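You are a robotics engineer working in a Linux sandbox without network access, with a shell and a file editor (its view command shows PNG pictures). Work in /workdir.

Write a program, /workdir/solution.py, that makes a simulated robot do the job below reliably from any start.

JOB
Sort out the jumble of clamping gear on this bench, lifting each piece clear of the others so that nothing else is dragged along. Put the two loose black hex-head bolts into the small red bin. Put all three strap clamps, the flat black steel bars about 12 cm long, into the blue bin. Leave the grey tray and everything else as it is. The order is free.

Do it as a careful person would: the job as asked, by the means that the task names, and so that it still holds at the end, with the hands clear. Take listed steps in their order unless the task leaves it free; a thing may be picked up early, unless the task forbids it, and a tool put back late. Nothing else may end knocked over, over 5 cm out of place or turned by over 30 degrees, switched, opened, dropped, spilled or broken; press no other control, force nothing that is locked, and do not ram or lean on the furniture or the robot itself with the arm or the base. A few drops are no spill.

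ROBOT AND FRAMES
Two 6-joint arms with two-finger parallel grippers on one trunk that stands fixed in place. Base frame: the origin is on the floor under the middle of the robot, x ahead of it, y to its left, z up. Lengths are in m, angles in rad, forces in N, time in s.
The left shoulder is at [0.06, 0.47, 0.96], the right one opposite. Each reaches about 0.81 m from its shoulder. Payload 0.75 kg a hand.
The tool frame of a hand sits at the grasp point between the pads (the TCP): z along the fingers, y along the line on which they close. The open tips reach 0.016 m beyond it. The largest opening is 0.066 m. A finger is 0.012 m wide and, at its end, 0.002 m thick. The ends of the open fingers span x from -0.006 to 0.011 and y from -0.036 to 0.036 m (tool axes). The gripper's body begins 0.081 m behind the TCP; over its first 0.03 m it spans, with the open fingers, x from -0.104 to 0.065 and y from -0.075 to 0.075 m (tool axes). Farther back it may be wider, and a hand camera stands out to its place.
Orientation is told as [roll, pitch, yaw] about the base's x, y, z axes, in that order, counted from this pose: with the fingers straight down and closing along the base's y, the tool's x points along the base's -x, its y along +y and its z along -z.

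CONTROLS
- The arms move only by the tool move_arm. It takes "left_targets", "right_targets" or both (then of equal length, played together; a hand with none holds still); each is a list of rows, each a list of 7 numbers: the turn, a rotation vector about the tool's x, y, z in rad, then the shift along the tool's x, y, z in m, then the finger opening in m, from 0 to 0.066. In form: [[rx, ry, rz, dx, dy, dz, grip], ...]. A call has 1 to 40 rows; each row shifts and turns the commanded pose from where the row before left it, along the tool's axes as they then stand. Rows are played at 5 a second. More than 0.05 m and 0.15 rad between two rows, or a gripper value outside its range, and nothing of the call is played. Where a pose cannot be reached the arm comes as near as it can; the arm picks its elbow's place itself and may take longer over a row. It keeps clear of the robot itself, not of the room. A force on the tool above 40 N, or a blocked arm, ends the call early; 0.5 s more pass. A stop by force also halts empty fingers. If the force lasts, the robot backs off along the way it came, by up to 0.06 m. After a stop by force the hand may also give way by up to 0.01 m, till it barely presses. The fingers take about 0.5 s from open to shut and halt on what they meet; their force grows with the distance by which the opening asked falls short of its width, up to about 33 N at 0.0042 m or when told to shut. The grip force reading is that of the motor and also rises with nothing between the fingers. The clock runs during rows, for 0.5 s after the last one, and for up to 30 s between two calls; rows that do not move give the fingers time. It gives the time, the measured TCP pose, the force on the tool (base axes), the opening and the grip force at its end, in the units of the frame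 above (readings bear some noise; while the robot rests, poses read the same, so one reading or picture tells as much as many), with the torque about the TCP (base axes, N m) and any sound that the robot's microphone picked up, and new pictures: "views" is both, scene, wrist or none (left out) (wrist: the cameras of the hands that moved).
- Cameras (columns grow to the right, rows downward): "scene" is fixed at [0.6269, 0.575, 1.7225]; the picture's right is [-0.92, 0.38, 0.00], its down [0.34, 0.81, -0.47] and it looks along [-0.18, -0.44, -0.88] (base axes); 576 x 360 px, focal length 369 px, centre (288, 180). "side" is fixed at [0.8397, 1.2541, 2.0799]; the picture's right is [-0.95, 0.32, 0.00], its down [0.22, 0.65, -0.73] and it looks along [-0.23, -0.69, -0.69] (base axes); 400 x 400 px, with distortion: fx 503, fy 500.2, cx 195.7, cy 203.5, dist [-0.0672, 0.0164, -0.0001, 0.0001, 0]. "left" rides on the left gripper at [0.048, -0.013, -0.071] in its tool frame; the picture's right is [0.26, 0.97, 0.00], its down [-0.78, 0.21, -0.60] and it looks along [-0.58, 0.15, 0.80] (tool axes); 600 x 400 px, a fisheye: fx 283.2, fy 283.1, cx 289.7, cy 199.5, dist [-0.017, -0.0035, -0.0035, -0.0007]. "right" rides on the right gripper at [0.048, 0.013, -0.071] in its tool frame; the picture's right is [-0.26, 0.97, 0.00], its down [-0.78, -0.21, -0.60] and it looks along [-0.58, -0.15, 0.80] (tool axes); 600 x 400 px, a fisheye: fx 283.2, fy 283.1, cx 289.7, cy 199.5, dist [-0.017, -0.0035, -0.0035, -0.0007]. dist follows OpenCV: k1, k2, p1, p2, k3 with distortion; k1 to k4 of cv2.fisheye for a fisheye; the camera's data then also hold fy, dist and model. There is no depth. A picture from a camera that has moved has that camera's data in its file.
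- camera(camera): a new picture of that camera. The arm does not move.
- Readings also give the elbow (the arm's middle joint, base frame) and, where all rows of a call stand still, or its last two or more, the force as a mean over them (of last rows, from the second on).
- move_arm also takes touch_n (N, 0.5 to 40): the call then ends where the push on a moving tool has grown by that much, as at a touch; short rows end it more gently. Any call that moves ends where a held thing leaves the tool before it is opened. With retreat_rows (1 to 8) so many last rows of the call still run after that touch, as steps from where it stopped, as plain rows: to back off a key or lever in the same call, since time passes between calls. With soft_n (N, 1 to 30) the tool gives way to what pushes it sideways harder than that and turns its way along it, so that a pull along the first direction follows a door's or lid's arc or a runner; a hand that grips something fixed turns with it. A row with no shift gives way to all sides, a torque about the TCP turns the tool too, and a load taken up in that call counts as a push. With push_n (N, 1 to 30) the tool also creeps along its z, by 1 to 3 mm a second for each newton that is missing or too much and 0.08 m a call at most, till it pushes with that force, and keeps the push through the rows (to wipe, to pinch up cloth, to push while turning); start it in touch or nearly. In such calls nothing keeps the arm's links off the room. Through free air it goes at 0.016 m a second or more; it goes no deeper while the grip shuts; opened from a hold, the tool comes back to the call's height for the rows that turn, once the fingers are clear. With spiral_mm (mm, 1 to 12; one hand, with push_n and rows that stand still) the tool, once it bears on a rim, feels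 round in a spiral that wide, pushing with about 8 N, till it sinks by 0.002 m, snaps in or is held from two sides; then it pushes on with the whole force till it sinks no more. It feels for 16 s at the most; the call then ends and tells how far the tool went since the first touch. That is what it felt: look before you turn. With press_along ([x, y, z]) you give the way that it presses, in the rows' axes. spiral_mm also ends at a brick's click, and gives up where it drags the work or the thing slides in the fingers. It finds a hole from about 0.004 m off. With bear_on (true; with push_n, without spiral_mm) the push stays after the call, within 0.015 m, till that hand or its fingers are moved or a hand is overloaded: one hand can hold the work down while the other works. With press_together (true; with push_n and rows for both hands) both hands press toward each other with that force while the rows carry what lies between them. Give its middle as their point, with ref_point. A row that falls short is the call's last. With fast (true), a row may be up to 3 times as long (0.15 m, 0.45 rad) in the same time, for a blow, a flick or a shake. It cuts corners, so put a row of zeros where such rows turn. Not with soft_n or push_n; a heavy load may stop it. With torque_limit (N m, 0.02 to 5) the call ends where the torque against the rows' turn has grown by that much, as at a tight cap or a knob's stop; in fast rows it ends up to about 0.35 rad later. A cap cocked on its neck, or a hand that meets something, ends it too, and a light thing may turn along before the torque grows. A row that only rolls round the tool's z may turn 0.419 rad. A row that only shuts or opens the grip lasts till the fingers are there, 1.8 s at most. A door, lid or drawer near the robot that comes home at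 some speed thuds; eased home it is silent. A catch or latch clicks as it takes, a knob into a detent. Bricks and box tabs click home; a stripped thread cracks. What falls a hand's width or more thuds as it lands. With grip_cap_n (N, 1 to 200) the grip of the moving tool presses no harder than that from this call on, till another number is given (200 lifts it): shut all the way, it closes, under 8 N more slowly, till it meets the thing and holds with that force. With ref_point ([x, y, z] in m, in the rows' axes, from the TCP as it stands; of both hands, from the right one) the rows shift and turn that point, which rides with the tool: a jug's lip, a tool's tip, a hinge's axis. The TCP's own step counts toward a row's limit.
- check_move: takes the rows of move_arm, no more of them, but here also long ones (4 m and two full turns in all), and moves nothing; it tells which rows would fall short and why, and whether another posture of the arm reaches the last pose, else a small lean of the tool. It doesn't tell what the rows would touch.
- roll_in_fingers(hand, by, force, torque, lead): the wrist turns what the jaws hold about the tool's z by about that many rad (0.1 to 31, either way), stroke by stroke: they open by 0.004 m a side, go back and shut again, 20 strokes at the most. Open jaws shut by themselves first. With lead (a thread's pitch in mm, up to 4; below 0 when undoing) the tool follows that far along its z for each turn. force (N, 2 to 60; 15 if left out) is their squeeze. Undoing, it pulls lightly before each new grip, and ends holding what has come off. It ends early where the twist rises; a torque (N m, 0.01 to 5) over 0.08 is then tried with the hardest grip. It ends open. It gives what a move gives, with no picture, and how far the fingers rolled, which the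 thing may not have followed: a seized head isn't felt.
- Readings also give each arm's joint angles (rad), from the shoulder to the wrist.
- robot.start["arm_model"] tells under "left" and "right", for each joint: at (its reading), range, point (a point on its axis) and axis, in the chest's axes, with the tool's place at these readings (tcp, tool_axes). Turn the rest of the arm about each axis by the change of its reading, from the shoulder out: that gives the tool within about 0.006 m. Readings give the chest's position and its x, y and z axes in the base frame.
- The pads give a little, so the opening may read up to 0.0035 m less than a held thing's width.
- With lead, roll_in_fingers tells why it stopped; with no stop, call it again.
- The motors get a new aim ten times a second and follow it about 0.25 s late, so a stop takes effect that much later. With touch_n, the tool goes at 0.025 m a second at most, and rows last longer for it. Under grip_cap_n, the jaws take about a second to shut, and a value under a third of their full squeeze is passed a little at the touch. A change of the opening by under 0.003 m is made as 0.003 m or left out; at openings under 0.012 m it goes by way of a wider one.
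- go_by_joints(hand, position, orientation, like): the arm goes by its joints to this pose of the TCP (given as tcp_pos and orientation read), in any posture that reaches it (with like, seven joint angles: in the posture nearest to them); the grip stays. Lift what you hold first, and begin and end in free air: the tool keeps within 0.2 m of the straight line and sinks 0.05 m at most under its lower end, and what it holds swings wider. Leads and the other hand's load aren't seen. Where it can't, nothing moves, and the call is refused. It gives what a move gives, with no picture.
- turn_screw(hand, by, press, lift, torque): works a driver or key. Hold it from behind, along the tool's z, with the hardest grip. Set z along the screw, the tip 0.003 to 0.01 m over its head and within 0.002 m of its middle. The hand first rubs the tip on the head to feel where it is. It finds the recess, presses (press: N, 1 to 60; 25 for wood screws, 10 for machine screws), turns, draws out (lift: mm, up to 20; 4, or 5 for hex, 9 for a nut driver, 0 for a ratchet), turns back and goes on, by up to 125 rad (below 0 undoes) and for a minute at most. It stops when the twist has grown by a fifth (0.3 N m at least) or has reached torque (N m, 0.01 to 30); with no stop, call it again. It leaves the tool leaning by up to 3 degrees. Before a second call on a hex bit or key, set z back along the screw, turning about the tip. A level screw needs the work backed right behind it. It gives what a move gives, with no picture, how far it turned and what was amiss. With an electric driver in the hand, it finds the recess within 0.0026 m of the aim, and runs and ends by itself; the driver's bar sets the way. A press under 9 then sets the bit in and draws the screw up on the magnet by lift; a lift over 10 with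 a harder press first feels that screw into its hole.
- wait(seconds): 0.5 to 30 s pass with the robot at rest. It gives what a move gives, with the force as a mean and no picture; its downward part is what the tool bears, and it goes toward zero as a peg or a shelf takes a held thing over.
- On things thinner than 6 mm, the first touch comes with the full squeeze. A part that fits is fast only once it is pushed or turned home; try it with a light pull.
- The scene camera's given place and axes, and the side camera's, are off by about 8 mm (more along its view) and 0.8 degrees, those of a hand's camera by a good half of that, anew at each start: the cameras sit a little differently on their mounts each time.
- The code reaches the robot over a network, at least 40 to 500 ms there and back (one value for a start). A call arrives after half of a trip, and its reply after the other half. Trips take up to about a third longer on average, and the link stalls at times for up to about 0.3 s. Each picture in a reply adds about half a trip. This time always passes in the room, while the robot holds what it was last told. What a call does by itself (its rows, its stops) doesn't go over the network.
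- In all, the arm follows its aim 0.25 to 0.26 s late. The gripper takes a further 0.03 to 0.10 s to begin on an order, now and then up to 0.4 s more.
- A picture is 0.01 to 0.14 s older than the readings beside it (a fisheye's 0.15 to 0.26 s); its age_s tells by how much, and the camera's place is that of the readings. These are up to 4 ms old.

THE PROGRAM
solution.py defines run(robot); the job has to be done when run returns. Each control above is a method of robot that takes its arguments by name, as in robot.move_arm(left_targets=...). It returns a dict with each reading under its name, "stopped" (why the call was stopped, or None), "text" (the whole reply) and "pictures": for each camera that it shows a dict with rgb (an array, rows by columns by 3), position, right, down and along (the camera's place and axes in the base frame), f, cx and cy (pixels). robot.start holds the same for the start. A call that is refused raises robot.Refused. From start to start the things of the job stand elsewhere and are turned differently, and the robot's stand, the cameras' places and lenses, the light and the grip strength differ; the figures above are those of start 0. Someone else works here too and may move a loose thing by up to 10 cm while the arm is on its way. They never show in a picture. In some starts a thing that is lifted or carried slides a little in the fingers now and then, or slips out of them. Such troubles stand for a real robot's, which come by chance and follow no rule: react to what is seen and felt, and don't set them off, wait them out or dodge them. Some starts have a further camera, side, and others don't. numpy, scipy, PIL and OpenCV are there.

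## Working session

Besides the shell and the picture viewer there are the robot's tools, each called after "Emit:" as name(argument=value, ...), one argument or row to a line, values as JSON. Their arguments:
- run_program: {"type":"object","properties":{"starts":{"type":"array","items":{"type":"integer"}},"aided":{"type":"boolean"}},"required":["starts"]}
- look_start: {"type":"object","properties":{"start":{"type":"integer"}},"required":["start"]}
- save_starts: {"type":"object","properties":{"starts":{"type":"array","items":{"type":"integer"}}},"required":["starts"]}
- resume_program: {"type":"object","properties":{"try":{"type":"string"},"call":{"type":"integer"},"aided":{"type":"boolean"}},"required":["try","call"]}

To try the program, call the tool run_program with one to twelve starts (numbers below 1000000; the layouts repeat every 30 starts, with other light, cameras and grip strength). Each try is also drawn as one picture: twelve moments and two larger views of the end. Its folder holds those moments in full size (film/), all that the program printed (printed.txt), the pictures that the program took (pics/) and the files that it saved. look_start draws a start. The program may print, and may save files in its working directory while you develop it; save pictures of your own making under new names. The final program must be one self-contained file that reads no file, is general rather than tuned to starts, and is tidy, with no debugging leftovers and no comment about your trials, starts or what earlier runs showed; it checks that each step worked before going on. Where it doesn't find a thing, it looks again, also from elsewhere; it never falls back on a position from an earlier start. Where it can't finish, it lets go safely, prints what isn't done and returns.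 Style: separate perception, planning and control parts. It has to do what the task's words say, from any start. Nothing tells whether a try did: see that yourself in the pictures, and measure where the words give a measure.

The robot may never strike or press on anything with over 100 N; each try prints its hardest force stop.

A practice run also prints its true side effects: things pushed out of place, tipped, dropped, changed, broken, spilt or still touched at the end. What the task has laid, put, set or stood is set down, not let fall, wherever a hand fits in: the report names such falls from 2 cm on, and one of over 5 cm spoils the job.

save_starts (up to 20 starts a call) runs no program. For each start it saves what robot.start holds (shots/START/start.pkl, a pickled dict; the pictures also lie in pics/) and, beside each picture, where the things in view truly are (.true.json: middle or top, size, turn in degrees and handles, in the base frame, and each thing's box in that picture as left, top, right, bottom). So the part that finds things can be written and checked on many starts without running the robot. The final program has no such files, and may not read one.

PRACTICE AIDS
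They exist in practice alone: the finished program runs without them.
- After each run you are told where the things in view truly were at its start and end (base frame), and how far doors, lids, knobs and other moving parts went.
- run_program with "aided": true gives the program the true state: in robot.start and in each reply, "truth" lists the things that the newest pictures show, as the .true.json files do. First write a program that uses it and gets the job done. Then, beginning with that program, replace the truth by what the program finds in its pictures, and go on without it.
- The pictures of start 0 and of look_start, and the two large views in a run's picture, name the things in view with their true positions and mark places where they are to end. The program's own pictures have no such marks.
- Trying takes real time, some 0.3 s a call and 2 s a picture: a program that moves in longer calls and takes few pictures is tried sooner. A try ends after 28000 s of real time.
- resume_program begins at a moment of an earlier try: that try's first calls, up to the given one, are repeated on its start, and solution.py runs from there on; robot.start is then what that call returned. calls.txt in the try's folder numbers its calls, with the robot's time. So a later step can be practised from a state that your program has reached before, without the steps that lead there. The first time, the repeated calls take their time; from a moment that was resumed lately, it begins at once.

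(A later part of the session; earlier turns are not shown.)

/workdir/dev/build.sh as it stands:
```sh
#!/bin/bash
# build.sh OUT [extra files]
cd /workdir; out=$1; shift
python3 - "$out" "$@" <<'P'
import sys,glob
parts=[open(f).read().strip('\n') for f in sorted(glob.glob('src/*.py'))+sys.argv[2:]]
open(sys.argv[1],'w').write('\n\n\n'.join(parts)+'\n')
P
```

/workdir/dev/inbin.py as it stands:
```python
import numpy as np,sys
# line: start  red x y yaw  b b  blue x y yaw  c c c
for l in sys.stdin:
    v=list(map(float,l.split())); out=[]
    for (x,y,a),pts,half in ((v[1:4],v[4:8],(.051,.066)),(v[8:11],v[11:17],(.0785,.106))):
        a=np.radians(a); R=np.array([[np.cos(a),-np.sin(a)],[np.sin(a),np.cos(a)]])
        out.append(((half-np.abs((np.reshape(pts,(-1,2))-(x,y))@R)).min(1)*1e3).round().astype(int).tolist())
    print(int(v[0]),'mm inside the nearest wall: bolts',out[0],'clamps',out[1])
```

```bash
cd /workdir && python3 dev/inbin.py <<'E'
276 0.385 -0.254 -170 0.379 -0.231 0.389 -0.277 0.641 0.301 161 0.633 0.277 0.623 0.241 0.649 0.317
277 0.489 -0.262 -15 0.492 -0.236 0.481 -0.284 0.601 0.279 118 0.588 0.27 0.547 0.248 0.619 0.285
278 0.461 -0.42 174 0.463 -0.392 0.46 -0.435 0.707 0.224 80 0.684 0.191 0.685 0.227 0.742 0.255
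279 0.407 -0.198 -116 0.433 -0.207 0.387 -0.184 0.618 0.337 -130 0.62 0.386 0.57 0.325 0.643 0.319
280 0.456 -0.317 90 0.484 -0.314 0.434 -0.306 0.569 0.294 -131 0.584 0.28 0.523 0.335 0.553 0.307
E
awk '{printf "%s:%s:%s ", $1,$2,substr($4,1,1)}' runs/058_start275/calls.txt | fold -w 200; echo; ls runs/058_start275/pics | grep png | tr '\n' ' '
```

```text
276 mm inside the nearest wall: bolts [42, 43] clamps [78, 43, 76]
277 mm inside the nearest wall: bolts [40, 43] clamps [77, 44, 75]
278 mm inside the nearest wall: bolts [38, 50] clamps [42, 78, 42]
279 mm inside the nearest wall: bolts [39, 42] clamps [40, 38, 75]
280 mm inside the nearest wall: bolts [38, 40] clamps [78, 44, 78]
1:25.4:m 2:32.1:m 3:35.5:m 4:43.1:m 5:43.5:c 6:48.0:m 7:48.3:c 8:85.8:m 9:92.8:m 10:93.2:c 11:98.6:m 12:99.0:c 13:102.2:m 14:103.9:m 15:107.0:m 16:107.4:c 17:117.0:m 18:117.4:c 19:122.9:m 20:123.3:c 2
1:128.9:m 22:131.6:m 23:132.8:m 24:134.1:m 25:135.4:m 26:137.1:m 27:140.2:m 28:141.9:m 29:142.3:c 30:177.9:m 31:178.3:c 32:181.4:m 33:181.8:c 34:185.0:m 35:186.7:m 36:189.6:m 37:190.1:c 38:195.6:m 39:
195.9:c 40:200.6:m 41:200.9:c 42:206.3:m 43:209.0:m 44:210.3:m 45:211.6:m 46:213.1:m 47:214.3:m 48:216.0:m 49:219.7:m 50:221.4:m 51:221.9:c 52:255.8:m 53:262.3:m 54:262.7:c 55:265.8:m 56:266.1:c 57:26
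8.6:m 58:270.2:m 59:271.7:m 60:273.4:m 61:274.6:m 62:275.9:m 63:277.2:m 64:278.5:m 65:280.1:m 66:281.9:m 67:311.8:m 68:312.2:c 69:315.1:m 70:315.5:c 71:318.2:m 72:319.9:m 73:322.7:m 74:323.1:c 75:336.
2:m 76:343.7:m 77:344.0:c 78:359.4:m 79:363.1:m 80:363.5:c 81:365.7:c 82:367.8:c 83:370.0:c 84:372.1:c 85:373.8:c 86:375.6:c 87:390.1:m 88:390.5:c 89:395.4:m 90:397.0:m 91:406.1:m 92:407.6:m 93:407.9:
c 94:416.6:m 95:417.0:c 96:441.2:m 97:447.0:m 98:447.4:c 99:450.5:m 100:450.9:c 101:453.9:m 102:455.6:m 103:458.3:m 104:458.7:c 105:462.4:m 106:462.8:c 107:466.7:m 108:467.1:c 109:470.7:m 110:472.6:m 
111:473.8:m 112:475.3:m 113:476.6:m 114:478.3:m 115:480.6:m 116:482.2:m 117:482.6:c 118:508.1:m 119:509.2:m 120:509.6:c 121:512.6:m 122:512.9:c 123:515.9:m 124:517.5:m 125:520.8:m 126:522.5:m 127:524.
2:m 128:527.2:m 129:527.6:c 130:532.0:m 131:532.5:c 132:553.5:m 133:553.9:c 134:556.9:m 135:557.3:c 136:560.1:m 137:561.8:m 138:564.5:m 139:564.9:c 140:569.0:m 141:569.4:c 142:573.8:m 143:574.2:c 144:
577.8:m 145:579.6:m 146:580.9:m 147:582.2:m 148:583.5:m 149:585.3:m 150:587.8:m 151:589.5:m 152:589.8:c 153:617.2:m 
000_left.png 000_right.png 000_scene.png 000_side.png 008_right.png 010_right.png 016_left.png 019_left.png 024_left.png 027_left.png 029_left.png 041_left.png 044_left.png 046_left.png 051_left.png 053_left.png 056_left.png 067_left.png 071_left.png 073_left.png 087_left.png 089_left.png 093_left.png 097_left.png 101_left.png 102_left.png 103_left.png 104_left.png 105_left.png 106_left.png 107_left.png 110_left.png 115_left.png 118_left.png 122_right.png 124_right.png 128_right.png 130_right.png 133_right.png 142_right.png 146_right.png 148_right.png 155_right.png 157_right.png 160_right.png 162_right.png 166_right.png 168_right.png 170_right.png 180_right.png 
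```

View /workdir/runs/058_start275/film.png

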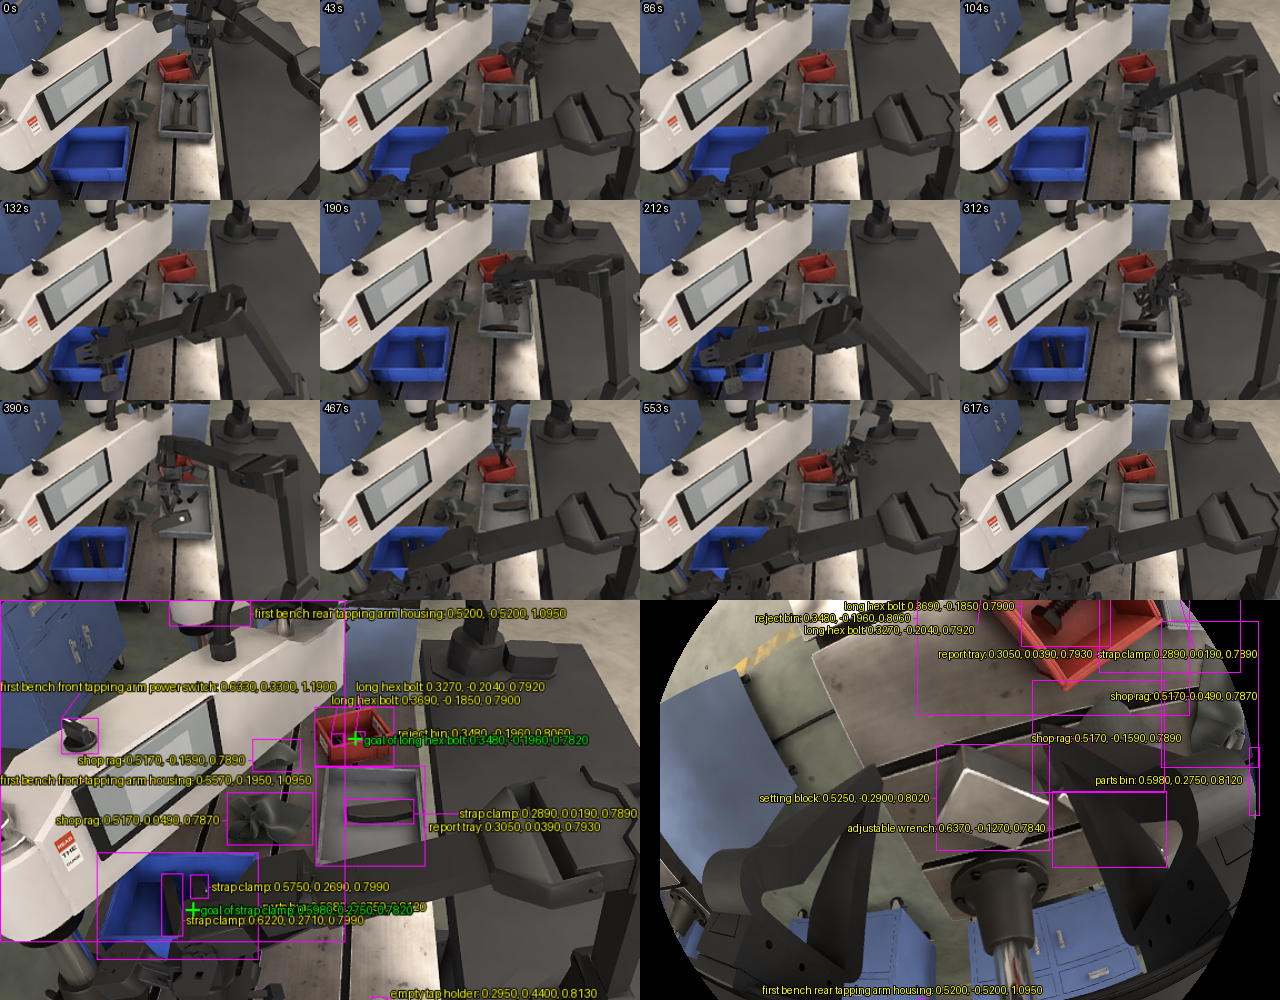

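```bash
cd /workdir && python3 - <<'E'
import cv2,numpy as np,json
d='runs/058_start275/pics/'
ims=[]
for n in ('089','093','097','101','107','110'):
    im=cv2.imread(d+n+'_left.png'); j=json.load(open(d+n+'_left.json'))
    print(n,np.round(j['position'],3),np.round(j['along'],2))
    cv2.putText(im,n,(5,25),0,.8,(0,255,255),2); ims.append(im)
cv2.imwrite('v/s275.png',np.vstack([np.hstack(ims[i:i+2]) for i in (0,2,4)]))
E
cat src/64_route.py src/66_place.py src/68_grasp.py
```

```text
089 [0.334 0.146 0.928] [-0.21 -0.2  -0.96]
093 [0.336 0.129 0.936] [-0.33  0.03 -0.94]
097 [0.504 0.29  0.983] [-0.71  0.16 -0.69]
101 [0.583 0.314 0.977] [-0.31 -0.15 -0.94]
107 [0.582 0.313 0.975] [-0.31 -0.15 -0.94]
110 [0.412 0.186 1.014] [-0.67  0.28 -0.69]
# --------------------------------------------------------------------------------------
# Planning: routes
# --------------------------------------------------------------------------------------

CARRY_HEIGHTS = BENCH_TOP + np.array([0.086, 0.098, 0.112])  # of the lowest point of hand and load
HEIGHT_COSTS = np.array([1.4, 0.4, 0.0])
CLUTTER_HEIGHT = BENCH_TOP + 0.08  # the other things on the bench stay below it
CEILING = BENCH_TOP + 0.4  # the tapping arm's bars run above it
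REAR = 0.08  # the robot's own body stands behind it
BEST_SIGHT = unit(np.array([-0.32, 0.0, 0.95]))  # from a hand's camera, clear of the fingers
DRAWN_IN, PARKED = (0.42, 1.75), (0.42, 1.5)  # upper arm and elbow
TUCKED_IN = (0.3, 1.85, 0.0, 1.1, 1.5)  # all joints but the swivel
DETOUR = np.array([0.5, 0.4, 0.5, 0.8, 0.6, 1.5])  # how far each joint strays on a detour
ROUTE_LEANS = np.linspace(-0.48, 0.48, 9)
HOPELESS = 15.0  # a plan of this cost is not tried
FINGER_EDGES = FINGER.corners[[(0, 3), (2, 4), (1, 5), (1, 6)], :]
FINGER_POINTS = np.vstack([np.linspace(*edge, 17) for edge in FINGER_EDGES]
                          + [FINGER.points[FINGER.points[:, 2] < -0.038][::2]])


def finger_points(side, offsets):
    return (FINGER_POINTS + np.multiply.outer(offsets, [[0.0, 1.0, 0.0]])) * (1, side, 1)


def hand_points(opening, load=None):
    """Points on the edges of the hand and of its load, in the tool's frame."""
    parts = [HAND.points, HAND.corners] + [finger_points(side, opening / 2) for side in (1, -1)]
    if load is not None:
        shape = load.shape
        spine = np.linspace(*shape.ends, 14)
        parts.append(carry(load.pose, np.vstack([shape.corners, shape.points[::2], spine])))
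    return np.vstack(parts)


def crowding(points, obstacles):
    """A cost for each cloud of points: 0 in the open, 1 at a touch, steep beyond."""
    cost, flat = np.zeros(points.shape[:-2]), points.reshape(-1, 3)
    columns = np.ascontiguousarray(flat.T)
    for thing in obstacles:
        bulk, margin = thing.shape.bulk, thing.shape.margin
        corners = carry(thing.pose, bulk.corners).T
        near = ((columns > corners.min(1, keepdims=True) - margin)
                & (columns < corners.max(1, keepdims=True) + margin)).all(0)
        gaps = np.full(len(flat), margin)
        gaps[near] = bulk.distance(carry(inverse(thing.pose), flat[near]), margin)
        gap = gaps.reshape(points.shape[:-1]).min(-1)
        cost += ((1 - gap / margin) ** 2 - 1500 * np.minimum(gap, 0)) * margin / 0.008
    return cost


def low_body_cost(poses):
    """A cost for tool poses that bring the hand's body down among the things on the bench."""
    return (np.maximum(CLUTTER_HEIGHT - lowest(poses, HAND.corners), 0) / 0.035) ** 2


def dense(corners, step=0.07):
    """A path of joint angles through corners, in small steps."""
    parts = [np.linspace(a, b, int(np.abs(b - a).max() / step) + 2)[1:]
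             for a, b in zip(corners, corners[1:])]
    return np.vstack([corners[0]] + parts)


def plumb_path(arm, poses, heights, least_upper=-np.inf):
    """Joint angles at heights straight above tool poses."""
    above = shifted(poses[..., None, :, :], np.multiply.outer(heights, UP))
    return arm.with_upper_arm(arm.joints(above), least_upper)


def over(arm, pose, opening, obstacles):
    """The postures straight above a pose, up to the travelling height or, if cramped, nearly so."""
    rise = CARRY_HEIGHTS[0] - lowest(pose, hand_points(opening))
    path = plumb_path(arm, pose, np.linspace(0, rise, 9))
    costs = crowding(arm.swept(path[6:], hand_points(FULL_OPENING)), obstacles) + (0.8, 0.4, 0)
    return path[:7 + costs.argmin()]


def least_upper_for(shape, joints):
    """The shoulder can hold and lower a heavy load at a distance, but it cannot raise it."""
    return joints[..., UPPER] if shape.heavy else -np.inf


def cheapest_track(costs):
    """A column for each row, beginning and ending by the middle one and never skipping any."""
    columns, middle = np.arange(costs.shape[1]), costs.shape[1] // 2
    totals, track = [1e9 * (columns != middle)], [middle]
    for row in np.minimum(costs, 1e6):
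        totals.append(row + minimum_filter1d(totals[-1], 3))
    for total in totals[:0:-1]:
        track.append(np.where(abs(columns - track[-1]) < 2, total, np.inf).argmin())
    return track[:0:-1]


def raised_path(arm, corners, points, obstacles, leans):
    """The way through some postures, raised above all that is on the bench.

    Where that gives more room, the hand takes on one of the leans.
    """
    path = np.pad(dense(corners), ((len(leans) // 3,), (0,)), "edge")
    layers = np.tile(path[:, None, None], (1, len(leans), len(CARRY_HEIGHTS), 1))
    layers = arm.leaning(layers, layers[..., UPPER], layers[..., ELBOW], leans[:, None])
    poses = arm.tool_pose(path)
    levels, places = lowest(poses, points), poses[:, :2, 3]
    gone, to_go = np.linalg.norm(places - places[[0, -1], None], axis=-1)
    ramps = np.maximum(0.024 - 0.5 * gone, CARRY_HEIGHTS[0] - levels[-1] - 0.25 * to_go).clip(0)
    heights = np.maximum(CARRY_HEIGHTS - np.outer(ramps, (1, 0, 0)), levels[:, None])
    for _ in range(3):
        layers = arm.raised(layers, heights[:, None] - lowest(arm.tool_pose(layers), points))
    costs = HEIGHT_COSTS + arm.strain(layers) + crowding(arm.swept(layers, points[::3]), obstacles)
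    track = np.arange(len(path)), cheapest_track(costs.min(2) + 2.5 * np.abs(leans))
    path = layers[(*track, minimum_filter1d(costs[track].argmin(1), 3))]
    return dense(arm.stepped(dense([corners[0], *path, corners[-1]])))


def path_cost(arm, path, points, obstacles):
    """A cost for coming near things, going astray and tilting; infinite beyond the arm's reach."""
    if arm.leeway(path).min() < min(arm.leeway(path[0]), 0) - 0.02:
        return np.inf
    swept = arm.swept(path, points)
    tops, backs = swept[:, :len(points), 2].max(1), swept[:, :len(points), 0].min(1)
    astray = np.maximum(tops - max(tops[0], CEILING), 3 * (min(backs[0], REAR) - backs))
    costs = crowding(swept, obstacles) + 40 * astray.clip(0)
    tilts = angle_of(-arm.tool_axes(path)[:, 2, 2])
    costs += 6 * np.maximum(tilts - max(tilts[0], tilts[-1], 0.8), 0) ** 2
    unavoidable = max(costs[0] - 3, 0)
    return costs.max() - unavoidable + 0.5 * costs.mean()


def swung_in(arm, start, goal):
    """Two postures just beyond the ends of a way, with the hand leaning toward the shoulder."""
    ends = np.array([start, goal])
    ends[:, SWIVEL] += 0.15 * np.sign(ends[:, SWIVEL] - ends[::-1, SWIVEL])
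    lean = np.pi + 0.2 - np.angle(arm.hand_in_plane(ends)) % (2 * np.pi)
    return arm.leaning(ends, *np.outer(start[1:3], (1, 1)), lean)


def plain_vias(arm, start, goal, heavy):
    """Pairs of postures to pass on a way: straight on, or swivelling at one reach."""
    vias = [np.linspace(start, goal, 4)[1:3]]
    for reach in [start[1:3], goal[1:3]] + ([] if heavy else [DRAWN_IN]):
        vias.append(np.array([np.r_[end[0], reach, end[3:]] for end in (start, goal)]))
    return vias + ([swung_in(arm, start, goal)] if heavy else [])


def plan_route(arm, start, goal, opening, obstacles, load=None, detours=0):
    """The cost and path of the best way between two postures. If it is tight, detours are tried."""
    points, heavy = hand_points(opening, load), load and load.shape.heavy
    plain = plain_vias(arm, start, goal, heavy)
    best_cost, best_path, best_vias = np.inf, None, plain[0]
    random = np.random.default_rng(0)
    for rank in range(len(plain) + detours):
        is_plain = rank < len(plain)
        handicap = 0.15 * rank if is_plain else 9.0 if load else 0.8
        if best_cost < handicap + 0.15:
            break
        if is_plain:
            vias = plain[rank]
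        else:
            parent = best_vias if rank % 3 else plain[random.integers(len(plain))]
            vias = parent + random.normal(size=(2, 6)) * DETOUR * random.random(6) ** 2
            if heavy:
                vias[:, UPPER] = np.sort(vias[:, UPPER]).clip(start[UPPER], goal[UPPER])
        corners = [start, *vias, goal]
        winding = (np.abs(np.diff(corners, axis=0)).sum(0) - np.abs(goal - start)).sum()
        for leans in (np.zeros(1), ROUTE_LEANS):
            path = raised_path(arm, corners, points, obstacles, leans)
            cost = path_cost(arm, path, points, obstacles) + 0.1 * winding + handicap
            if cost < best_cost:
                best_cost, best_path, best_vias = cost, path, vias
            if best_cost < 2 or not is_plain:
                break
    return best_cost, best_path


def plan_unfold(arm, now, obstacles):
    """The way for an arm that is folded back: round to where its elbow has most room, and up."""
    def cost(path):
        tightness = crowding(arm.swept(path, hand_points(FULL_OPENING)), obstacles).max()
        return tightness + np.ptp(path[:, SWIVEL])

    swivels = np.sign(arm.shoulder[1]) * np.linspace(-0.6, 1.2, 7)  # from inward to outward
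    return min((dense([now, np.r_[swivel, now[1:]], np.r_[swivel, TUCKED_IN],
                       np.r_[swivels[0], TUCKED_IN]]) for swivel in swivels), key=cost)


def plan_park(arm, obstacles):
    """A posture near the shoulder with room all round."""
    swivels = -np.sign(arm.shoulder[1]) * np.array([0.15, -0.15, 0.3, 0.45])
    postures = arm.with_wrist(swivels, *np.outer(PARKED, np.ones(4)), FINGERS_DOWN)
    swept, room = arm.swept(postures, hand_points(FULL_OPENING)), np.full(4, 0.06)
    for thing in obstacles:
        gaps = thing.shape.bulk.distance(carry(inverse(thing.pose), swept), 0.06)
        room = np.minimum(room, gaps.min(1))
    return postures[room.argmax()]


def plan_look(arm, now, camera, spots, obstacles, earlier):
    """A posture from which the camera sees most of the spots anew, or None."""
    centre = spots.mean(0)
    bearing = np.arctan2(*(centre - arm.shoulder)[1::-1])
    swing, pitch, spin, distance = combinations(
        (-0.5, 0, 0.5), (0, 0.25, 0.5, 0.75), (-0.8, -0.4, 0, 0.4, 0.8), (0.19, 0.24, 0.3, 0.4))
    axes = about(2, bearing + swing) @ about(1, -pitch) @ about(2, spin) @ FINGERS_DOWN
    ahead = camera.mount[:3, 3] + distance[:, None] * BEST_SIGHT
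    poses = make_pose(centre, axes) @ make_pose(-ahead)
    joints, points, eyes = arm.joints(poses), hand_points(FULL_OPENING), poses @ camera.mount
    shown = camera.view.shows(camera.view.pixels(carry(inverse(eyes), spots))).mean(1)
    costs = (arm.strain(joints) + 3 * crowding(arm.swept(joints, points[::3]), obstacles)
             + 5 * (1 - shown + distance) + 2 * pitch ** 2 + 0.05 * np.abs(joints - now).sum(-1))
    for eye in earlier:
        costs += 3 * np.exp(-((eyes[:, :3, 3] - eye) ** 2).sum(1) / 0.08 ** 2)
    heights = carry(poses, points)[..., 2]
    costs[(heights.min(1) < CARRY_HEIGHTS[1]) | (heights.max(1) > CEILING)] = np.inf
    costs[joints[:, ELBOW] < 0.6] = np.inf
    for i in np.argsort(costs)[:6]:
        if (costs[i] < HOPELESS
                and plan_route(arm, now, joints[i], FULL_OPENING, obstacles)[0] < HOPELESS / 4):
            return joints[i]
    return None
# --------------------------------------------------------------------------------------
# Planning: places in a bin
# --------------------------------------------------------------------------------------

# Each kind of way down: the hand's outward lean at the floor, its further lean at the rim,
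# and how far it sinks while it shifts across.
WAY_KINDS = box((0.0, 0.13, 0.26), (0.0, 0.2), (0.0, 0.034))
RELEASE_PLAY = 0.011  # by how much the fingers open to let go
NO_LANE = 9.0  # the cost of leaving a piece no room in its bin

Carry = collections.namedtuple("Carry", "cost route way_down")


def lanes_in(shape, size):
    """Where pieces of a size can lie side by side in a bin, with room for the fingers.

    Each row holds: pattern, lane, x, y, yaw. The lanes of one pattern fit beside each other.
    """
    inner, rows = 2 * (shape.half - WALL), []
    pitch, border = size[1] + 0.016, size[1] / 2 + 0.026
    patterns = itertools.product((0, 1), (2, 3, 4), np.linspace(-0.34, 0.34, 5))
    for pattern, (way, count, skew) in enumerate(patterns):
        slack = (inner[1 - way] - (count - 1) * pitch - 2 * border) / (count + 1)
        if not -0.002 < slack < 0.016:
            continue
        free = (inner[way] - size[0]) / 2 - 0.011
        alongs = np.linspace(0, free, 1 + round(free / 0.025))
        for lane, along, flip in itertools.product(range(count), {*alongs, *-alongs}, (0, np.pi)):
            across = (lane - (count - 1) / 2) * (pitch + slack)
            x, y = np.roll((along, across), way)
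            rows.append((pattern, lane, x, y, way * np.pi / 2 + flip + skew))
    return np.array(rows)


def ways_down(arm, load, target, lanes, floor, least_upper):
    """Postures from above a bin's rim down to each spot, by all the kinds of way there are.

    A slanted way enters over the pattern's nearest spot and shifts across under the rim.
    """
    corners = carry(load.lie, load.shape.corners)
    middle = (corners.min(0) + corners.max(0)) / 2
    spots = target.pose @ make_pose(lanes[:, 2:5] * (1, 1, 0), about(2, lanes[:, 4]))
    outward = spots[:, :3, 3] - arm.shoulder
    same_pattern = lanes[:, :1] == lanes[:, 0]
    nearest = np.where(same_pattern, np.linalg.norm(outward, axis=1), np.inf).argmin(1)
    lean, entry_lean, dip = WAY_KINDS.T[..., None]
    shares, progress = np.array([(1, 0.85, 0.45, 0, 0), (0, 0.55, 0.9, 1, 100)])
    levels = np.maximum(CARRY_HEIGHTS[0] - np.where(dip > 0, dip, 0.057) * progress, floor)
    leans = lean + entry_lean * (levels - floor) / (CARRY_HEIGHTS[0] - floor)
    shifts = (outward[nearest] - outward)[:, None, None] * ((dip > 0) * shares)[..., None]
    turns = unit(np.cross(outward, UP))[:, None, None] * leans[..., None]
    upright = spots @ make_pose(-middle) @ load.lie @ inverse(load.pose)
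    poses = reached = nudged(upright[:, None, None], np.concatenate([shifts, turns], -1))
    for _ in range(5):
        misses = levels - lowest(reached, carry(load.pose, load.shape.corners))
        poses = shifted(poses, np.multiply.outer(misses, UP))
        ways = arm.with_upper_arm(arm.joints(poses), least_upper)
        ways = arm.with_elbow(ways, np.minimum(ways[..., -1:, ELBOW], EASY_ELBOW))
        reached = arm.tool_pose(ways)
    return ways.reshape(-1, len(shares), 6)


def awkwardness(arm, ways, load, floor):
    """A cost for each way down: for straining the arm, and for leaving the load high or tilted."""
    poses, kinds = arm.tool_pose(ways), np.tile(WAY_KINDS, (len(ways) // len(WAY_KINDS), 1))
    lying = poses[:, -1] @ load.pose @ inverse(load.lie)
    fall = lying[:, 2, 3] + lowest(load.lie, load.shape.corners) - floor
    swing = np.ptp(ways, axis=1).max(-1)
    stretching = np.ptp(np.minimum(ways[:, :-1, ELBOW], STRETCHED), axis=1) * (kinds[:, 2] > 0)
    return ((arm.strain(ways) + low_body_cost(poses)).max(-1) + (fall / 0.012) ** 2
            + 12 * (1 - lying[:, 2, 2]) + kinds @ (0, 2, 9) + 60 * stretching
            + np.where(swing < 1.0, swing ** 2, np.inf))


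def costs_left_over(keys, lane_of, costs, to_follow):
    """For each way down, what it will cost the pieces to follow to take the lanes beside it."""
    lane_costs = np.array([costs[lane_of == i].min(initial=NO_LANE) for i in range(len(keys))])
    left_over = np.zeros(len(costs))
    for i, (pattern, lane) in enumerate(keys):
        others = sorted(lane_costs[(keys[:, 0] == pattern) & (keys[:, 1] != lane)])
        left_over[lane_of == i] = 0.5 * sum((others + [NO_LANE] * to_follow)[:to_follow])
    return left_over


def place_options(arm, start, load, width, target, obstacles, to_follow, floor):
    """Ways down into a bin, with their costs and those that they leave to the pieces to follow.

    The latter no longer count for a way at whose top the hand has arrived.
    """
    lanes = lanes_in(target.shape, np.ptp(carry(load.lie, load.shape.corners), axis=0))
    ways = ways_down(arm, load, target, lanes, floor, least_upper_for(load.shape, start))
    change = np.abs(ways[:, 0] - start).sum(-1)
    costs = awkwardness(arm, ways, load, floor) + 0.05 * change ** 2

    keys, lane_of = np.unique(lanes[:, :2].repeat(len(WAY_KINDS), 0), axis=0, return_inverse=True)
    points = hand_points(width + RELEASE_PLAY / 2, load)
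    kept = np.flatnonzero(costs < min(costs.min() + 5, HOPELESS))
    rough = crowding(arm.swept(ways[kept][:, (0, 3, 4)], points[::8]), obstacles).max(-1)
    order = kept[np.argsort(costs[kept] + rough)]
    kept = np.concatenate([order[lane_of[order] == lane][:5] for lane in range(len(keys))])
    costs = costs[kept] + crowding(arm.swept(ways[kept], points), obstacles).max(-1)
    left_over = costs_left_over(keys, lane_of[kept], costs, to_follow)
    return costs, (left_over + 1.2) * np.minimum(change[kept] / 0.6, 1), ways[kept]


def plan_carry(arm, start, load, width, target, obstacles, to_follow, detours=0):
    """The best Carry that brings a load into its bin, or None.

    Only where the bin's floor has no room is the load laid on what is there already.
    """
    tops = [top_of(thing) + 0.002 for thing in obstacles
            if thing.shape is load.shape and lies_in(thing, target)]
    for storey, floor in enumerate([BENCH_TOP + FLOOR] + sorted(tops)[-1:]):
        costs, left_over, ways = place_options(
            arm, start, load, width, target, obstacles, to_follow, floor)
        totals = np.where(costs < HOPELESS, costs + left_over, np.inf)
        best = Carry(np.inf, None, None)
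        for i in np.argsort(totals)[:8]:
            if totals[i] < best.cost - 1.5:
                cost, route = plan_route(arm, start, ways[i, 0], width, obstacles, load, detours)
                if cost < HOPELESS and cost + totals[i] < best.cost:
                    best = Carry(cost + totals[i], route, ways[i])
        if best.route is not None:
            return best._replace(cost=best.cost + storey * HOPELESS)
    return None


def up_to_rim(arm, route, load, target):
    """A long route only as far as a container's rim, where it pays to look again."""
    poses = arm.tool_pose(route)
    corners = carry(inverse(target.pose) @ poses @ load.pose, load.shape.corners)
    near = np.argmax((np.abs(corners[..., :2]) - target.shape.half).max(-1).min(-1) < 0.025)
    return route[:near] if gap_between(poses[0], poses[near])[0] > 0.07 else route
# --------------------------------------------------------------------------------------
# Planning: grasps
# --------------------------------------------------------------------------------------

TIP_BEYOND_GRIP = 0.007
FIRM_DEPTH = 0.013  # how far the fingers have to reach down a piece to carry it
TIGHT, TOO_TIGHT = 9.0, 20.0  # costs from which a grasp is put off, or not tried at all
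PLAYS = np.array([0.004, 0.006, 0.009, 0.012])  # gaps between an open finger and the piece


class Load:
    """A piece in the fingers. pose is in the tool's frame, lie in the piece's upright frame."""

    def __init__(self, piece, pose, lie):
        self.piece, self.shape, self.pose, self.lie = piece, piece.shape, pose, lie


class Grasp:
    """One way to take a piece. pose is that of the open hand in the piece's frame.

    A shallow grasp beside a wall serves only to ease the piece out, along the tool's y.
    """

    def __init__(self, cost, shut_pose, width, depth, plays, load):
        self.cost, self.width, self.depth, self.load = cost, width, depth, load
        self.ease_out = (depth < FIRM_DEPTH) * np.sign(plays[0] - plays[1]) * 0.017
        plays = np.minimum(plays, plays.min() + 0.004)
        self.pose = shut_pose @ make_pose((0, (plays[0] - plays[1]) / 2, 0))
        self.opening = width + plays.sum()


def from_the_top(pieces):
    """The pieces in groups: those that lean on something, then the clamps, then the bolts."""
    def depth(piece):
        lies_flat = piece.pose[2, 3] < settled(piece.shape, piece.pose)[2, 3] + 0.008
        return lies_flat, not piece.shape.heavy

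    return [list(group) for _, group in itertools.groupby(sorted(pieces, key=depth), depth)]


def upright_frame(pose):
    """A frame at a lying piece: x along it, y across the faces to grip, z up."""
    side = min(pose[:3, 1:3].T, key=lambda axis: abs(axis[2]))
    along = min(pose[:3, 0], np.cross(pose[:3, 0], side), key=lambda axis: abs(axis[2]))
    side = side * np.copysign(1, np.cross(along, side)[2])
    return make_pose(pose[:3, 3], np.c_[along, side, np.cross(along, side)])


def holds_on(shape, lie):
    """All ways to hold a piece, in its upright frame.

    Gives their costs and depths, the tool's poses as the fingers shut, and its poses once the
    piece has come square to them.
    """
    waist = carry(lie, shape.waist)
    top, bottom = waist[:, 2].max(), lowest(lie, shape.corners) + 0.0025
    deepest = max(top - 0.021, bottom)
    tips, stations, steep = [deepest], [0], 0.4
    if shape.heavy:
        tips += [z for z in top - (0.016, 0.01, 0.007) if z > deepest + 0.003]
        stations, steep = (-0.015, 0, 0.015), 0.24  # a flat face tips under a sideways lean
    flip, pitch, roll, tip, station = combinations(
        (0, np.pi), np.linspace(-0.77, 0.77, 15), np.linspace(-steep, steep, 5), tips, stations)
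    level = np.maximum(tip, bottom + 0.02 * roll ** 2) + TIP_BEYOND_GRIP  # one finger leans lower
    centres = waist.mean(0) * (1, 1, 0) + np.c_[station, 0 * tip, level]
    square = about(2, flip) @ FINGERS_DOWN @ about(1, pitch)
    shut, held = (make_pose(centres, axes) @ make_pose(-GRIP_POINT)
                  for axes in (about(0, roll) @ square, square))
    costs = (0.8 * pitch ** 2 + 0.7 * (roll / steep) ** 2 + 130 * (tip - deepest)
             + 70 * np.abs(station))
    return costs, top - tip, shut, held


def as_met(thing, piece):
    """A thing as it is to fingers at a piece: they cannot be on the other side of a thin wall."""
    if thing.shape.rank != CONTAINER:
        return thing
    shape = thing.shape.from_inside if lies_in(piece, thing) else thing.shape.from_outside
    return Thing(thing.name, shape, thing.pose)


def finger_room(poses, side, width, ground, obstacles):
    """For each tool pose, the cost of the room that one finger has, and the play to give it."""
    points = carry(poses[:, None], finger_points(side, width / 2 + PLAYS))
    grounded = np.maximum(ground + 0.001 - points[..., 2].min(-1), 0)
    tightness = (crowding(points, obstacles).cumsum(-1) + 2 * (1 - PLAYS / PLAYS[-1]) ** 2
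                 + (grounded / 0.004) ** 2)
    return tightness.min(-1), PLAYS[tightness.argmin(-1)]


def grasp_options(arm, piece, obstacles):
    """Grasps that the arm reaches and can lift from, best first, and few of each attitude."""
    frame = upright_frame(piece.pose)
    lie = inverse(frame) @ piece.pose
    width = np.ptp(carry(lie, piece.shape.waist)[:, 1])
    ground = frame[2, 3] + lowest(lie, piece.shape.corners)
    costs, depths, shut, held = holds_on(piece.shape, lie)
    poses = frame @ shut
    joints = arm.joints(poses)
    lifts = plumb_path(arm, poses, [0.025, 0.05], least_upper_for(piece.shape, joints[:, None]))
    costs = costs + arm.strain(joints) + arm.strain(lifts).max(-1)
    reached = np.isfinite(costs)
    costs, depths, poses, held, lifts = (v[reached] for v in (costs, depths, poses, held, lifts))

    plays, around = np.zeros((len(poses), 2)), [as_met(thing, piece) for thing in obstacles]
    for finger, side in enumerate((1, -1)):
        tightness, plays[:, finger] = finger_room(poses, side, width, ground, around)
        costs += tightness
    costs[(depths < FIRM_DEPTH) & (plays[:, 0] == plays[:, 1])] = np.inf
    body = carry(np.concatenate([poses[:, None], arm.tool_pose(lifts[:, -1:])], 1), HAND.points)
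    costs = costs + crowding(body, obstacles + [piece]).max(-1) + low_body_cost(poses)

    counts = collections.Counter()
    for i in np.argsort(costs):
        attitude = held[i, :3, :3].tobytes()
        counts[attitude] += 1
        if counts[attitude] <= 3:
            load = Load(piece, inverse(held[i]) @ lie, lie)
            yield Grasp(costs[i], inverse(piece.pose) @ poses[i], width, depths[i], plays[i], load)


def way_in(arm, piece, grasp, heights):
    """The postures at heights over a grasp: plumb along flat faces, else as the fingers lean."""
    pose = piece.pose @ grasp.pose
    up = UP if piece.shape.heavy else UP - pose[2, 1] * pose[:3, 1]
    return arm.joints(shifted(pose, np.outer(heights, up / up[2])))


def plan_lift(arm, pose, load, obstacles):
    """The way up from a grasp, which begins by drawing the piece away from its neighbours."""
    shifts = np.vstack([(0, 0), ring(0.004, 8), ring(0.008, 8)]) @ levelled(pose)[:3, :2].T
    points = carry(shifted(pose, shifts + 0.008 * UP), hand_points(0.02, load))
    shift = shifts[np.argmin(crowding(points, obstacles) + 3 * np.abs(shifts).sum(1))]
    return plumb_path(arm, shifted(pose, shift), np.linspace(0.006, 0.05, 5),
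                      least_upper_for(load.shape, arm.joints(pose)))


def plan_grasp(arm, now, piece, target, obstacles, to_follow, failed):
    """The grasp that serves best for the whole way of a piece into its bin, or None."""
    best_cost, best, tried = np.inf, None, [grasp.pose for grasp in failed]
    for grasp in grasp_options(arm, piece, obstacles):
        good_enough = best_cost < grasp.cost + 0.35 * len(tried) + 1.2 < HOPELESS
        if good_enough or grasp.cost > min(best_cost, TOO_TIGHT):
            break
        pose = piece.pose @ grasp.pose
        eased = shifted(piece.pose, grasp.ease_out * pose[:3, 1] * (1, 1, 0))
        if any(within(grasp.pose, other, 0.012, 0.13) for other in tried):
            continue
        if grasp.ease_out and any(overlaps(piece.shape, eased, other) for other in obstacles):
            continue
        tried.append(grasp.pose)
        above = over(arm, pose, grasp.opening, obstacles)[-1]
        tightness = (crowding(arm.swept(above, hand_points(FULL_OPENING)), obstacles)
                     + arm.strain(above))
        if tightness >= HOPELESS / 2:
            continue
        lifted = plan_lift(arm, pose, grasp.load, obstacles)[-1]
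        if plan := plan_carry(arm, lifted, grasp.load, grasp.width, target, obstacles, to_follow):
            cost = grasp.cost + tightness + plan.cost + 0.05 * np.abs(above - now).sum()
            if cost < best_cost:
                best_cost, best = cost, grasp
    return best
```

View /workdir/v/s275.png

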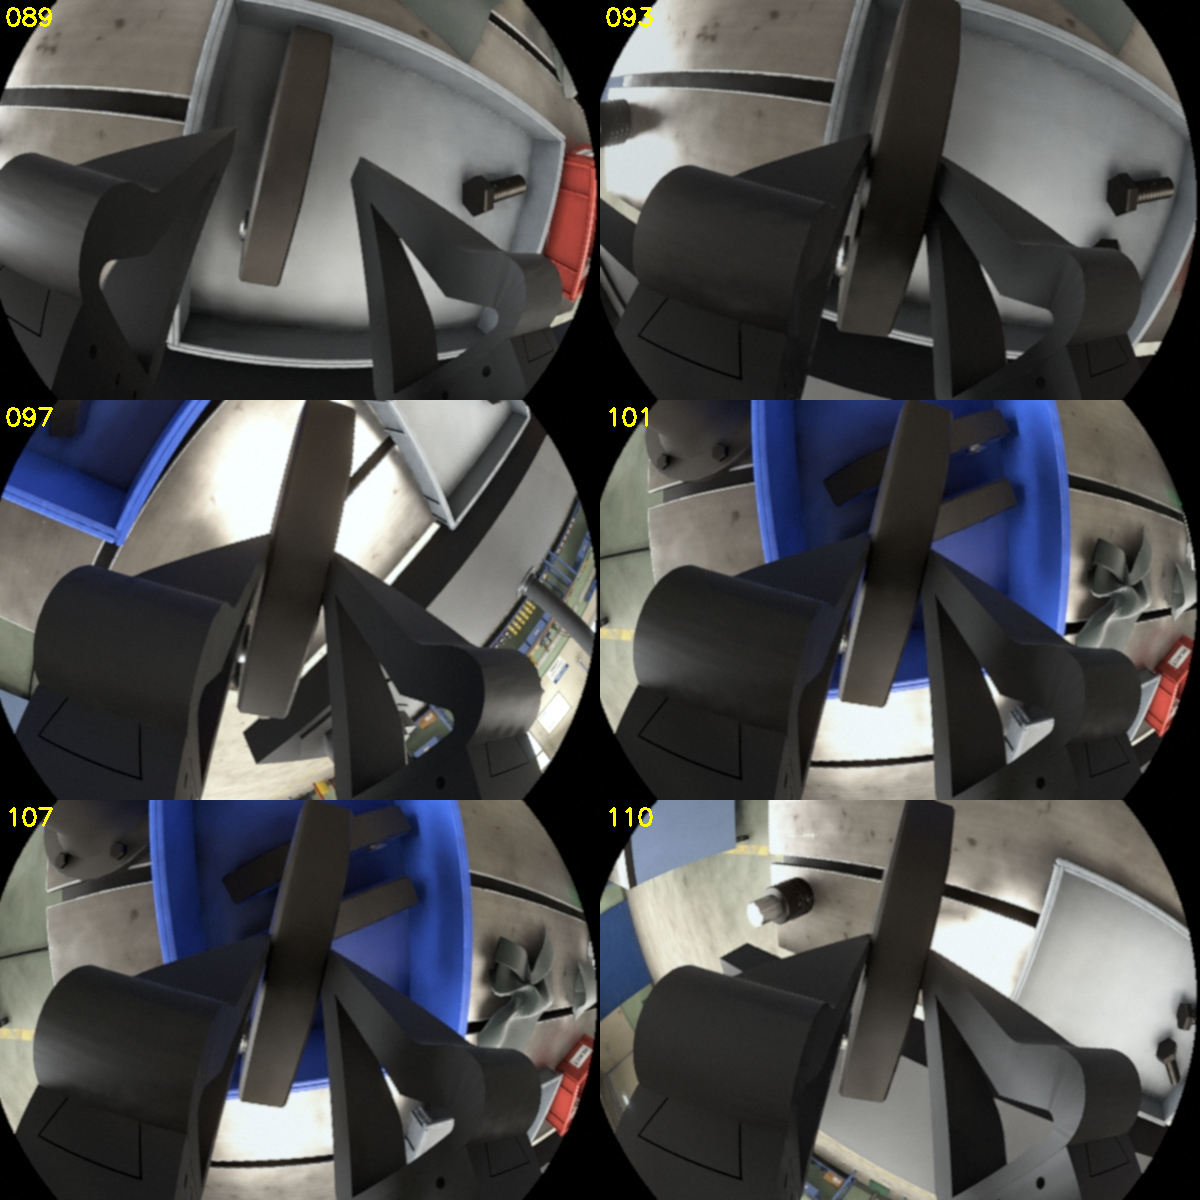

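```bash
cd /workdir && export OMP_NUM_THREADS=1 && dev/build.sh solution.py dev/logw.py; cat dev/fake.py dev/f3.sh
```

```text
"""kinematic harness: real Job logic + planners, perfect perception. usage: fake.py mode starts..."""
from tools import *
import sol,time,io,contextlib
PC=sol.plan_carry
class R:
    class Refused(Exception): pass
def simulate(s,change=None,verbose=False):
    r=R(); r.start=start(s); job=Job(r); sc=job.scene; A=true_things(truth(s)); info=dict(beam=1,q3=9,picks=0,bin=1,piece=1,lean=0,tilt=0,cost=[]); 
    if change: info['change']=change(A,np.random.default_rng(s))
    def ff():
        for t in sc.fixtures+sc.pieces:
            a=next(a for a in A if a.shape is t.shape); A.remove(a); t.pose=a.pose
    sc.find_fixtures=ff
    for w in job.workers:
        def mk(w):
            h=w.hand
            def follow(path,pace=BRISK,may_touch=False):
                if h.load and may_touch and lowest(h.arm.tool_pose(path[-1])@h.load.pose,h.load.shape.corners)<BENCH_TOP+.002: return .005*UP
                p=dense(h.paced(path,pace)); h.joints=p[-1]; h.reading=h.motors.tool_pose(p[-1])
                if not h.load and h.opening>0: h.width=h.opening
                P=h.arm.swept(p,hand_points(h.width,h.load)); g=lambda t:t.shape.bulk.distance(carry(inverse(t.pose),P),.05).min(-1)
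                b=np.min([BEAM.distance(carry(inverse(shifted(B,np.r_[d,0])),P),.05).min(-1) for d in [(0,0)] for B in (sc.beam.pose,sc.beam.pose@SECOND_BEAM)],0)
                if b.min()<b[0]-.001: info[h.side]=min(info.get(h.side,1),b.min())
                info['chuck']=min(info.get('chuck',1),*[CHUCK.distance(carry(inverse(sc.beam.pose@c),P),.05).min() for _,c in BESIDE_BEAM[1:]])
                info['q3']=min(info['q3'],p[:,2].min()); info['bin']=min(info['bin'],g(sc.blue_bin).min(),g(sc.red_bin).min())
                for t in sc.pieces:
                    if lies_in(t,job.targets[t]) and h.load: info['piece']=min(info['piece'],g(t).min())
                if h.load: info['lean']=max(info['lean'],np.arccos((h.arm.tool_pose(p)@h.load.pose@inverse(h.load.lie))[:,2,2].min().clip(-1,1)))
                if verbose: print('  ',h.side,len(p),I(h.pose[:3,3]),I(p[-1]),I(b.min()))
                return np.zeros(3)
            def grip(o): h.opening=o; h.width=o or w.gw
            h.follow,h.grip=follow,grip; w.look=lambda:None; tk=w.take; lg=w.let_go
            def take(p,g):
                if verbose: print('take',I(p.pose[:3,3]),(p.pose@g.pose)[2,:2],I([g.opening,g.depth]))
                w.gw=g.width; info['picks']+=1; info['cost'].append(round(float(g.cost),1)); tk(p,g)
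            def let_go(): info['tilt']=max(info['tilt'],np.arccos((h.pose@h.load.pose@inverse(h.load.lie))[2,2].clip(-1,1))); lg()
            w.take,w.let_go=take,let_go
            if change: w.camera.pose=nudged(w.camera.pose,np.random.default_rng(s).normal(size=6)*spread_of(.003,.04))
        mk(w)
    def pc(*a,**k):
        r=PC(*a,**k)
        if job.active.hand.load and (not info['cost'] or not isinstance(info['cost'][-1],str)): info['cost'].append('%.0f'%r[0] if r else '-')
        return r
    sol.plan_carry=pc
    o=io.StringIO(); t0=time.time()
    with contextlib.redirect_stdout(sys.stdout if verbose else o): job.run()
    print(s,'chuck',I(info['chuck']),'beam %d,%d q3 %.2f bin %d pc %d lean %.2f tilt %.2f'%(1e3*info.get('left',.05),1e3*info.get('right',.05),info['q3'],1e3*info['bin'],1e3*info['piece'],info['lean'],info['tilt']),''.join('>'+c if isinstance(c,str) else ' %.0f'%c for c in info['cost']),info.get('change',''),'%.0fs'%(time.time()-t0),*sorted({l[:42] for l in o.getvalue().splitlines()}),flush=True)
    return job
def mover(shapes):
    def f(A,rng):
        tray=next(a for a in A if a.shape is TRAY); t=rng.choice([a for a in A if a.shape in shapes])
        for _ in range(200):
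            d=np.r_[ring(rng.uniform(.03,.1),1,rng.uniform(0,6.3))[0],0]; p=shifted(t.pose,d); c=carry(p,t.shape.corners)-tray.pose[:3,3]
            if c[:,0].min()<-.103 or abs(c[:,1]).max()>.45: continue
            if all(a.shape.distance(carry(inverse(a.pose)@shifted(p,.004*UP),t.shape.points),.01).min()>.002 for a in A if a is not t): break
        else: return 'none'
        t.pose=p; return t.name[:9]+str(I(d[:2]))
    return f
def jitter(A,rng):
    for a in A: a.pose=nudged(a.pose,rng.normal(size=6)*np.array([.003,.003,0,0,0,.012])*(0 if a.shape in (CLAMP,BOLT,TRAY) else 1))
    return ''
def wall(dirs):
    def f(A,rng):
        tray=next(a for a in A if a.shape is TRAY); blue=next(a for a in A if a.shape is BLUE_BIN)
        for k,c in enumerate(a for a in A if a.shape is CLAMP): c.pose=blue.pose@make_pose((0,.04*(k-1),0))@CLAMP.lies[0]
        d=dirs[rng.integers(len(dirs))]; b=max((a for a in A if a.shape is BOLT),key=lambda a:a.pose[0,3]*d[0])
        yaw=np.pi/2*(d[1]==0 or (d[0]!=0 and rng.integers(2)))+np.pi*rng.integers(2)+rng.uniform(-.25,.25)
        if rng.random()<.25: yaw=rng.uniform(0,6.3)
        p=make_pose(tray.pose[:3,3]+[rng.uniform(-.03,.03),rng.uniform(-.08,0),0],about(2,yaw))@BOLT.lies[0]; slack=rng.choice([.001,-.003,-.008])
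        for ax in (0,1):
            v=np.eye(3)[ax]*d[ax]*.0005
            while d[ax] and (np.abs(carry(inverse(tray.pose)@shifted(p,v),BOLT.corners)[:,:2])<TRAY.half-WALL+slack).all(): p=shifted(p,v)
        b.pose=p; o=next(a for a in A if a.shape is BOLT and a is not b)
        if np.linalg.norm(o.pose[:3,3]-p[:3,3])<.06: o.pose=shifted(o.pose,(0,.09,0))
        return '%s %d'%(I((p-tray.pose)[:2,3]),np.degrees(yaw))
    return f
if __name__=='__main__':
    ch={'n':None,'j':jitter,'bin':mover([BLUE_BIN]),'red':mover([RED_BIN]),'piece':mover([CLAMP,BOLT]),'far':wall([(1,0),(1,0),(1,-1)]),'wall':wall([(-1,0),(0,-1),(-1,-1)])}[sys.argv[1]]
    for s in map(int,sys.argv[2:]): simulate(s,ch)
#!/bin/bash
# f3.sh mode starts... : harness on two cores
cd /workdir; dev/build.sh dev/sol.py; cd dev; export OMP_NUM_THREADS=1; m=$1; shift
echo "$@" | xargs -n1 -P2 python3 fake.py $m 2>&1 | sort -n -s -k1,1
```

Emit:
run_program(
  starts=[275],
  aided=true,
)

```text
start 275: the program ran to its end; ended at 587 s after 150 calls; force stops 0; side effects: none; picture: runs/059_start275/film.png
truly, at the start (base frame, m): long hex bolt middle [0.275, -0.035, 0.791], turned -120.0 degrees; reject bin middle [0.348, -0.196, 0.806], turned 114.0 degrees; long hex bolt middle [0.338, -0.03, 0.791], turned -70.0 degrees; strap clamp middle [0.324, 0.147, 0.799], turned 180.0 degrees; parts bin middle [0.598, 0.275, 0.812], turned -86.0 degrees; strap clamp middle [0.275, 0.074, 0.799], turned -90.0 degrees; strap clamp middle [0.338, 0.074, 0.799], turned -90.0 degrees; first bench rear tapping arm housing middle [0.52, -0.52, 1.095], turned to 0.0 degrees (shut -110.0, open 110.0); first bench front tapping arm gas spring rod middle [0.354, 0.034, 1.283], turned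 to -0.0 degrees (shut -80.0, open 80.0); first bench front tapping arm housing middle [0.557, 0.195, 1.095], turned to 0.0 degrees (shut -110.0, open 110.0); first bench front tapping arm lower bar middle [0.193, 0.05, 1.335], turned to -0.0 degrees (shut 9.0, open -56.0); first bench front tapping arm gas spring middle [0.263, 0.079, 1.385], slid to -0.0 (shut -0.12, open 0.12); first bench front tapping arm elbow middle [0.409, -0.055, 1.24], turned to -0.0 degrees (shut -64.0, open 236.0); first bench rear tapping arm elbow middle [0.332, -0.743, 1.24], turned to -0.0 degrees (shut -73.0, open 227.0); first bench front tapping arm upper bar middle [0.197, 0.049, 1.431], turned to -0.0 degrees (shut -61.0, open 14.0); report tray middle [0.305, 0.04, 0.793], turned -90.0 degrees
truly, at the end (base frame, m): long hex bolt middle [0.371, -0.185, 0.792], turned 134.0 degrees; reject bin middle [0.346, -0.198, 0.806], turned 113.0 degrees; long hex bolt middle [0.336, -0.203, 0.79], turned -85.0 degrees; strap clamp middle [0.544, 0.266, 0.799], turned 104.0 degrees; parts bin middle [0.593, 0.275, 0.812], turned -85.0 degrees; strap clamp middle [0.617, 0.272, 0.799], turned -66.0 degrees; strap clamp middle [0.572, 0.269, 0.799], turned -73.0 degrees; setting block middle [0.525, -0.29, 0.802], turned -132.0 degrees; shop rag middle [0.517, -0.159, 0.789], its own corners [[0.556, -0.09, 0.787], [0.47, -0.142, 0.777], [0.545, -0.23, 0.777], [0.461, -0.147, 0.777]], 40% lying open; empty tap holder middle [0.295, 0.44, 0.813], turned 180.0 degrees; first bench rear tapping arm housing middle [0.52, -0.52, 1.095], turned to 0.0 degrees (shut -110.0, open 110.0); adjustable wrench middle [0.637, -0.127, 0.784], turned -140.0 degrees; first bench front tapping arm power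 switch middle [0.633, 0.33, 1.19], turned to 0.0 degrees (shut 0.0, open 90.0); first bench front tapping arm housing middle [0.557, 0.195, 1.095], turned to 0.0 degrees (shut -110.0, open 110.0); first bench front tapping arm elbow middle [0.409, -0.055, 1.24], turned to -0.0 degrees (shut -64.0, open 236.0); report tray middle [0.306, 0.04, 0.793], turned -90.0 degrees
truly, parts that move: first bench rear tapping arm housing turns from -110 (shut) to 110 (open) degrees: 0 at the start, 0 to 0 on the way, 0 at the end; first bench front tapping arm gas spring rod turns from -80 (shut) to 80 (open) degrees: -0 at the start, -0 to -0 on the way, -0 at the end; first bench front tapping arm housing turns from -110 (shut) to 110 (open) degrees: 0 at the start, 0 to 0 on the way, 0 at the end; first bench front tapping arm lower bar turns from 9 (shut) to -56 (open) degrees: -0 at the start, -0 to -0 on the way, -0 at the end; first bench front tapping arm gas spring slides from -120 (shut) to 120 (open) mm: -0 at the start, -0 to -0 on the way, -0 at the end; first bench front tapping arm elbow turns from -64 (shut) to 236 (open) degrees: -0 at the start, -0 to -0 on the way, -0 at the end; first bench rear tapping arm elbow turns from -73 (shut) to 227 (open) degrees: -0 at the start, -0 to -0 on the way, -0 at the end; first bench front tapping arm upper bar turns from -61 (shut) to 14 (open) degrees: -0 at the start, -0 to -0 on the way, -0 at the end
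```

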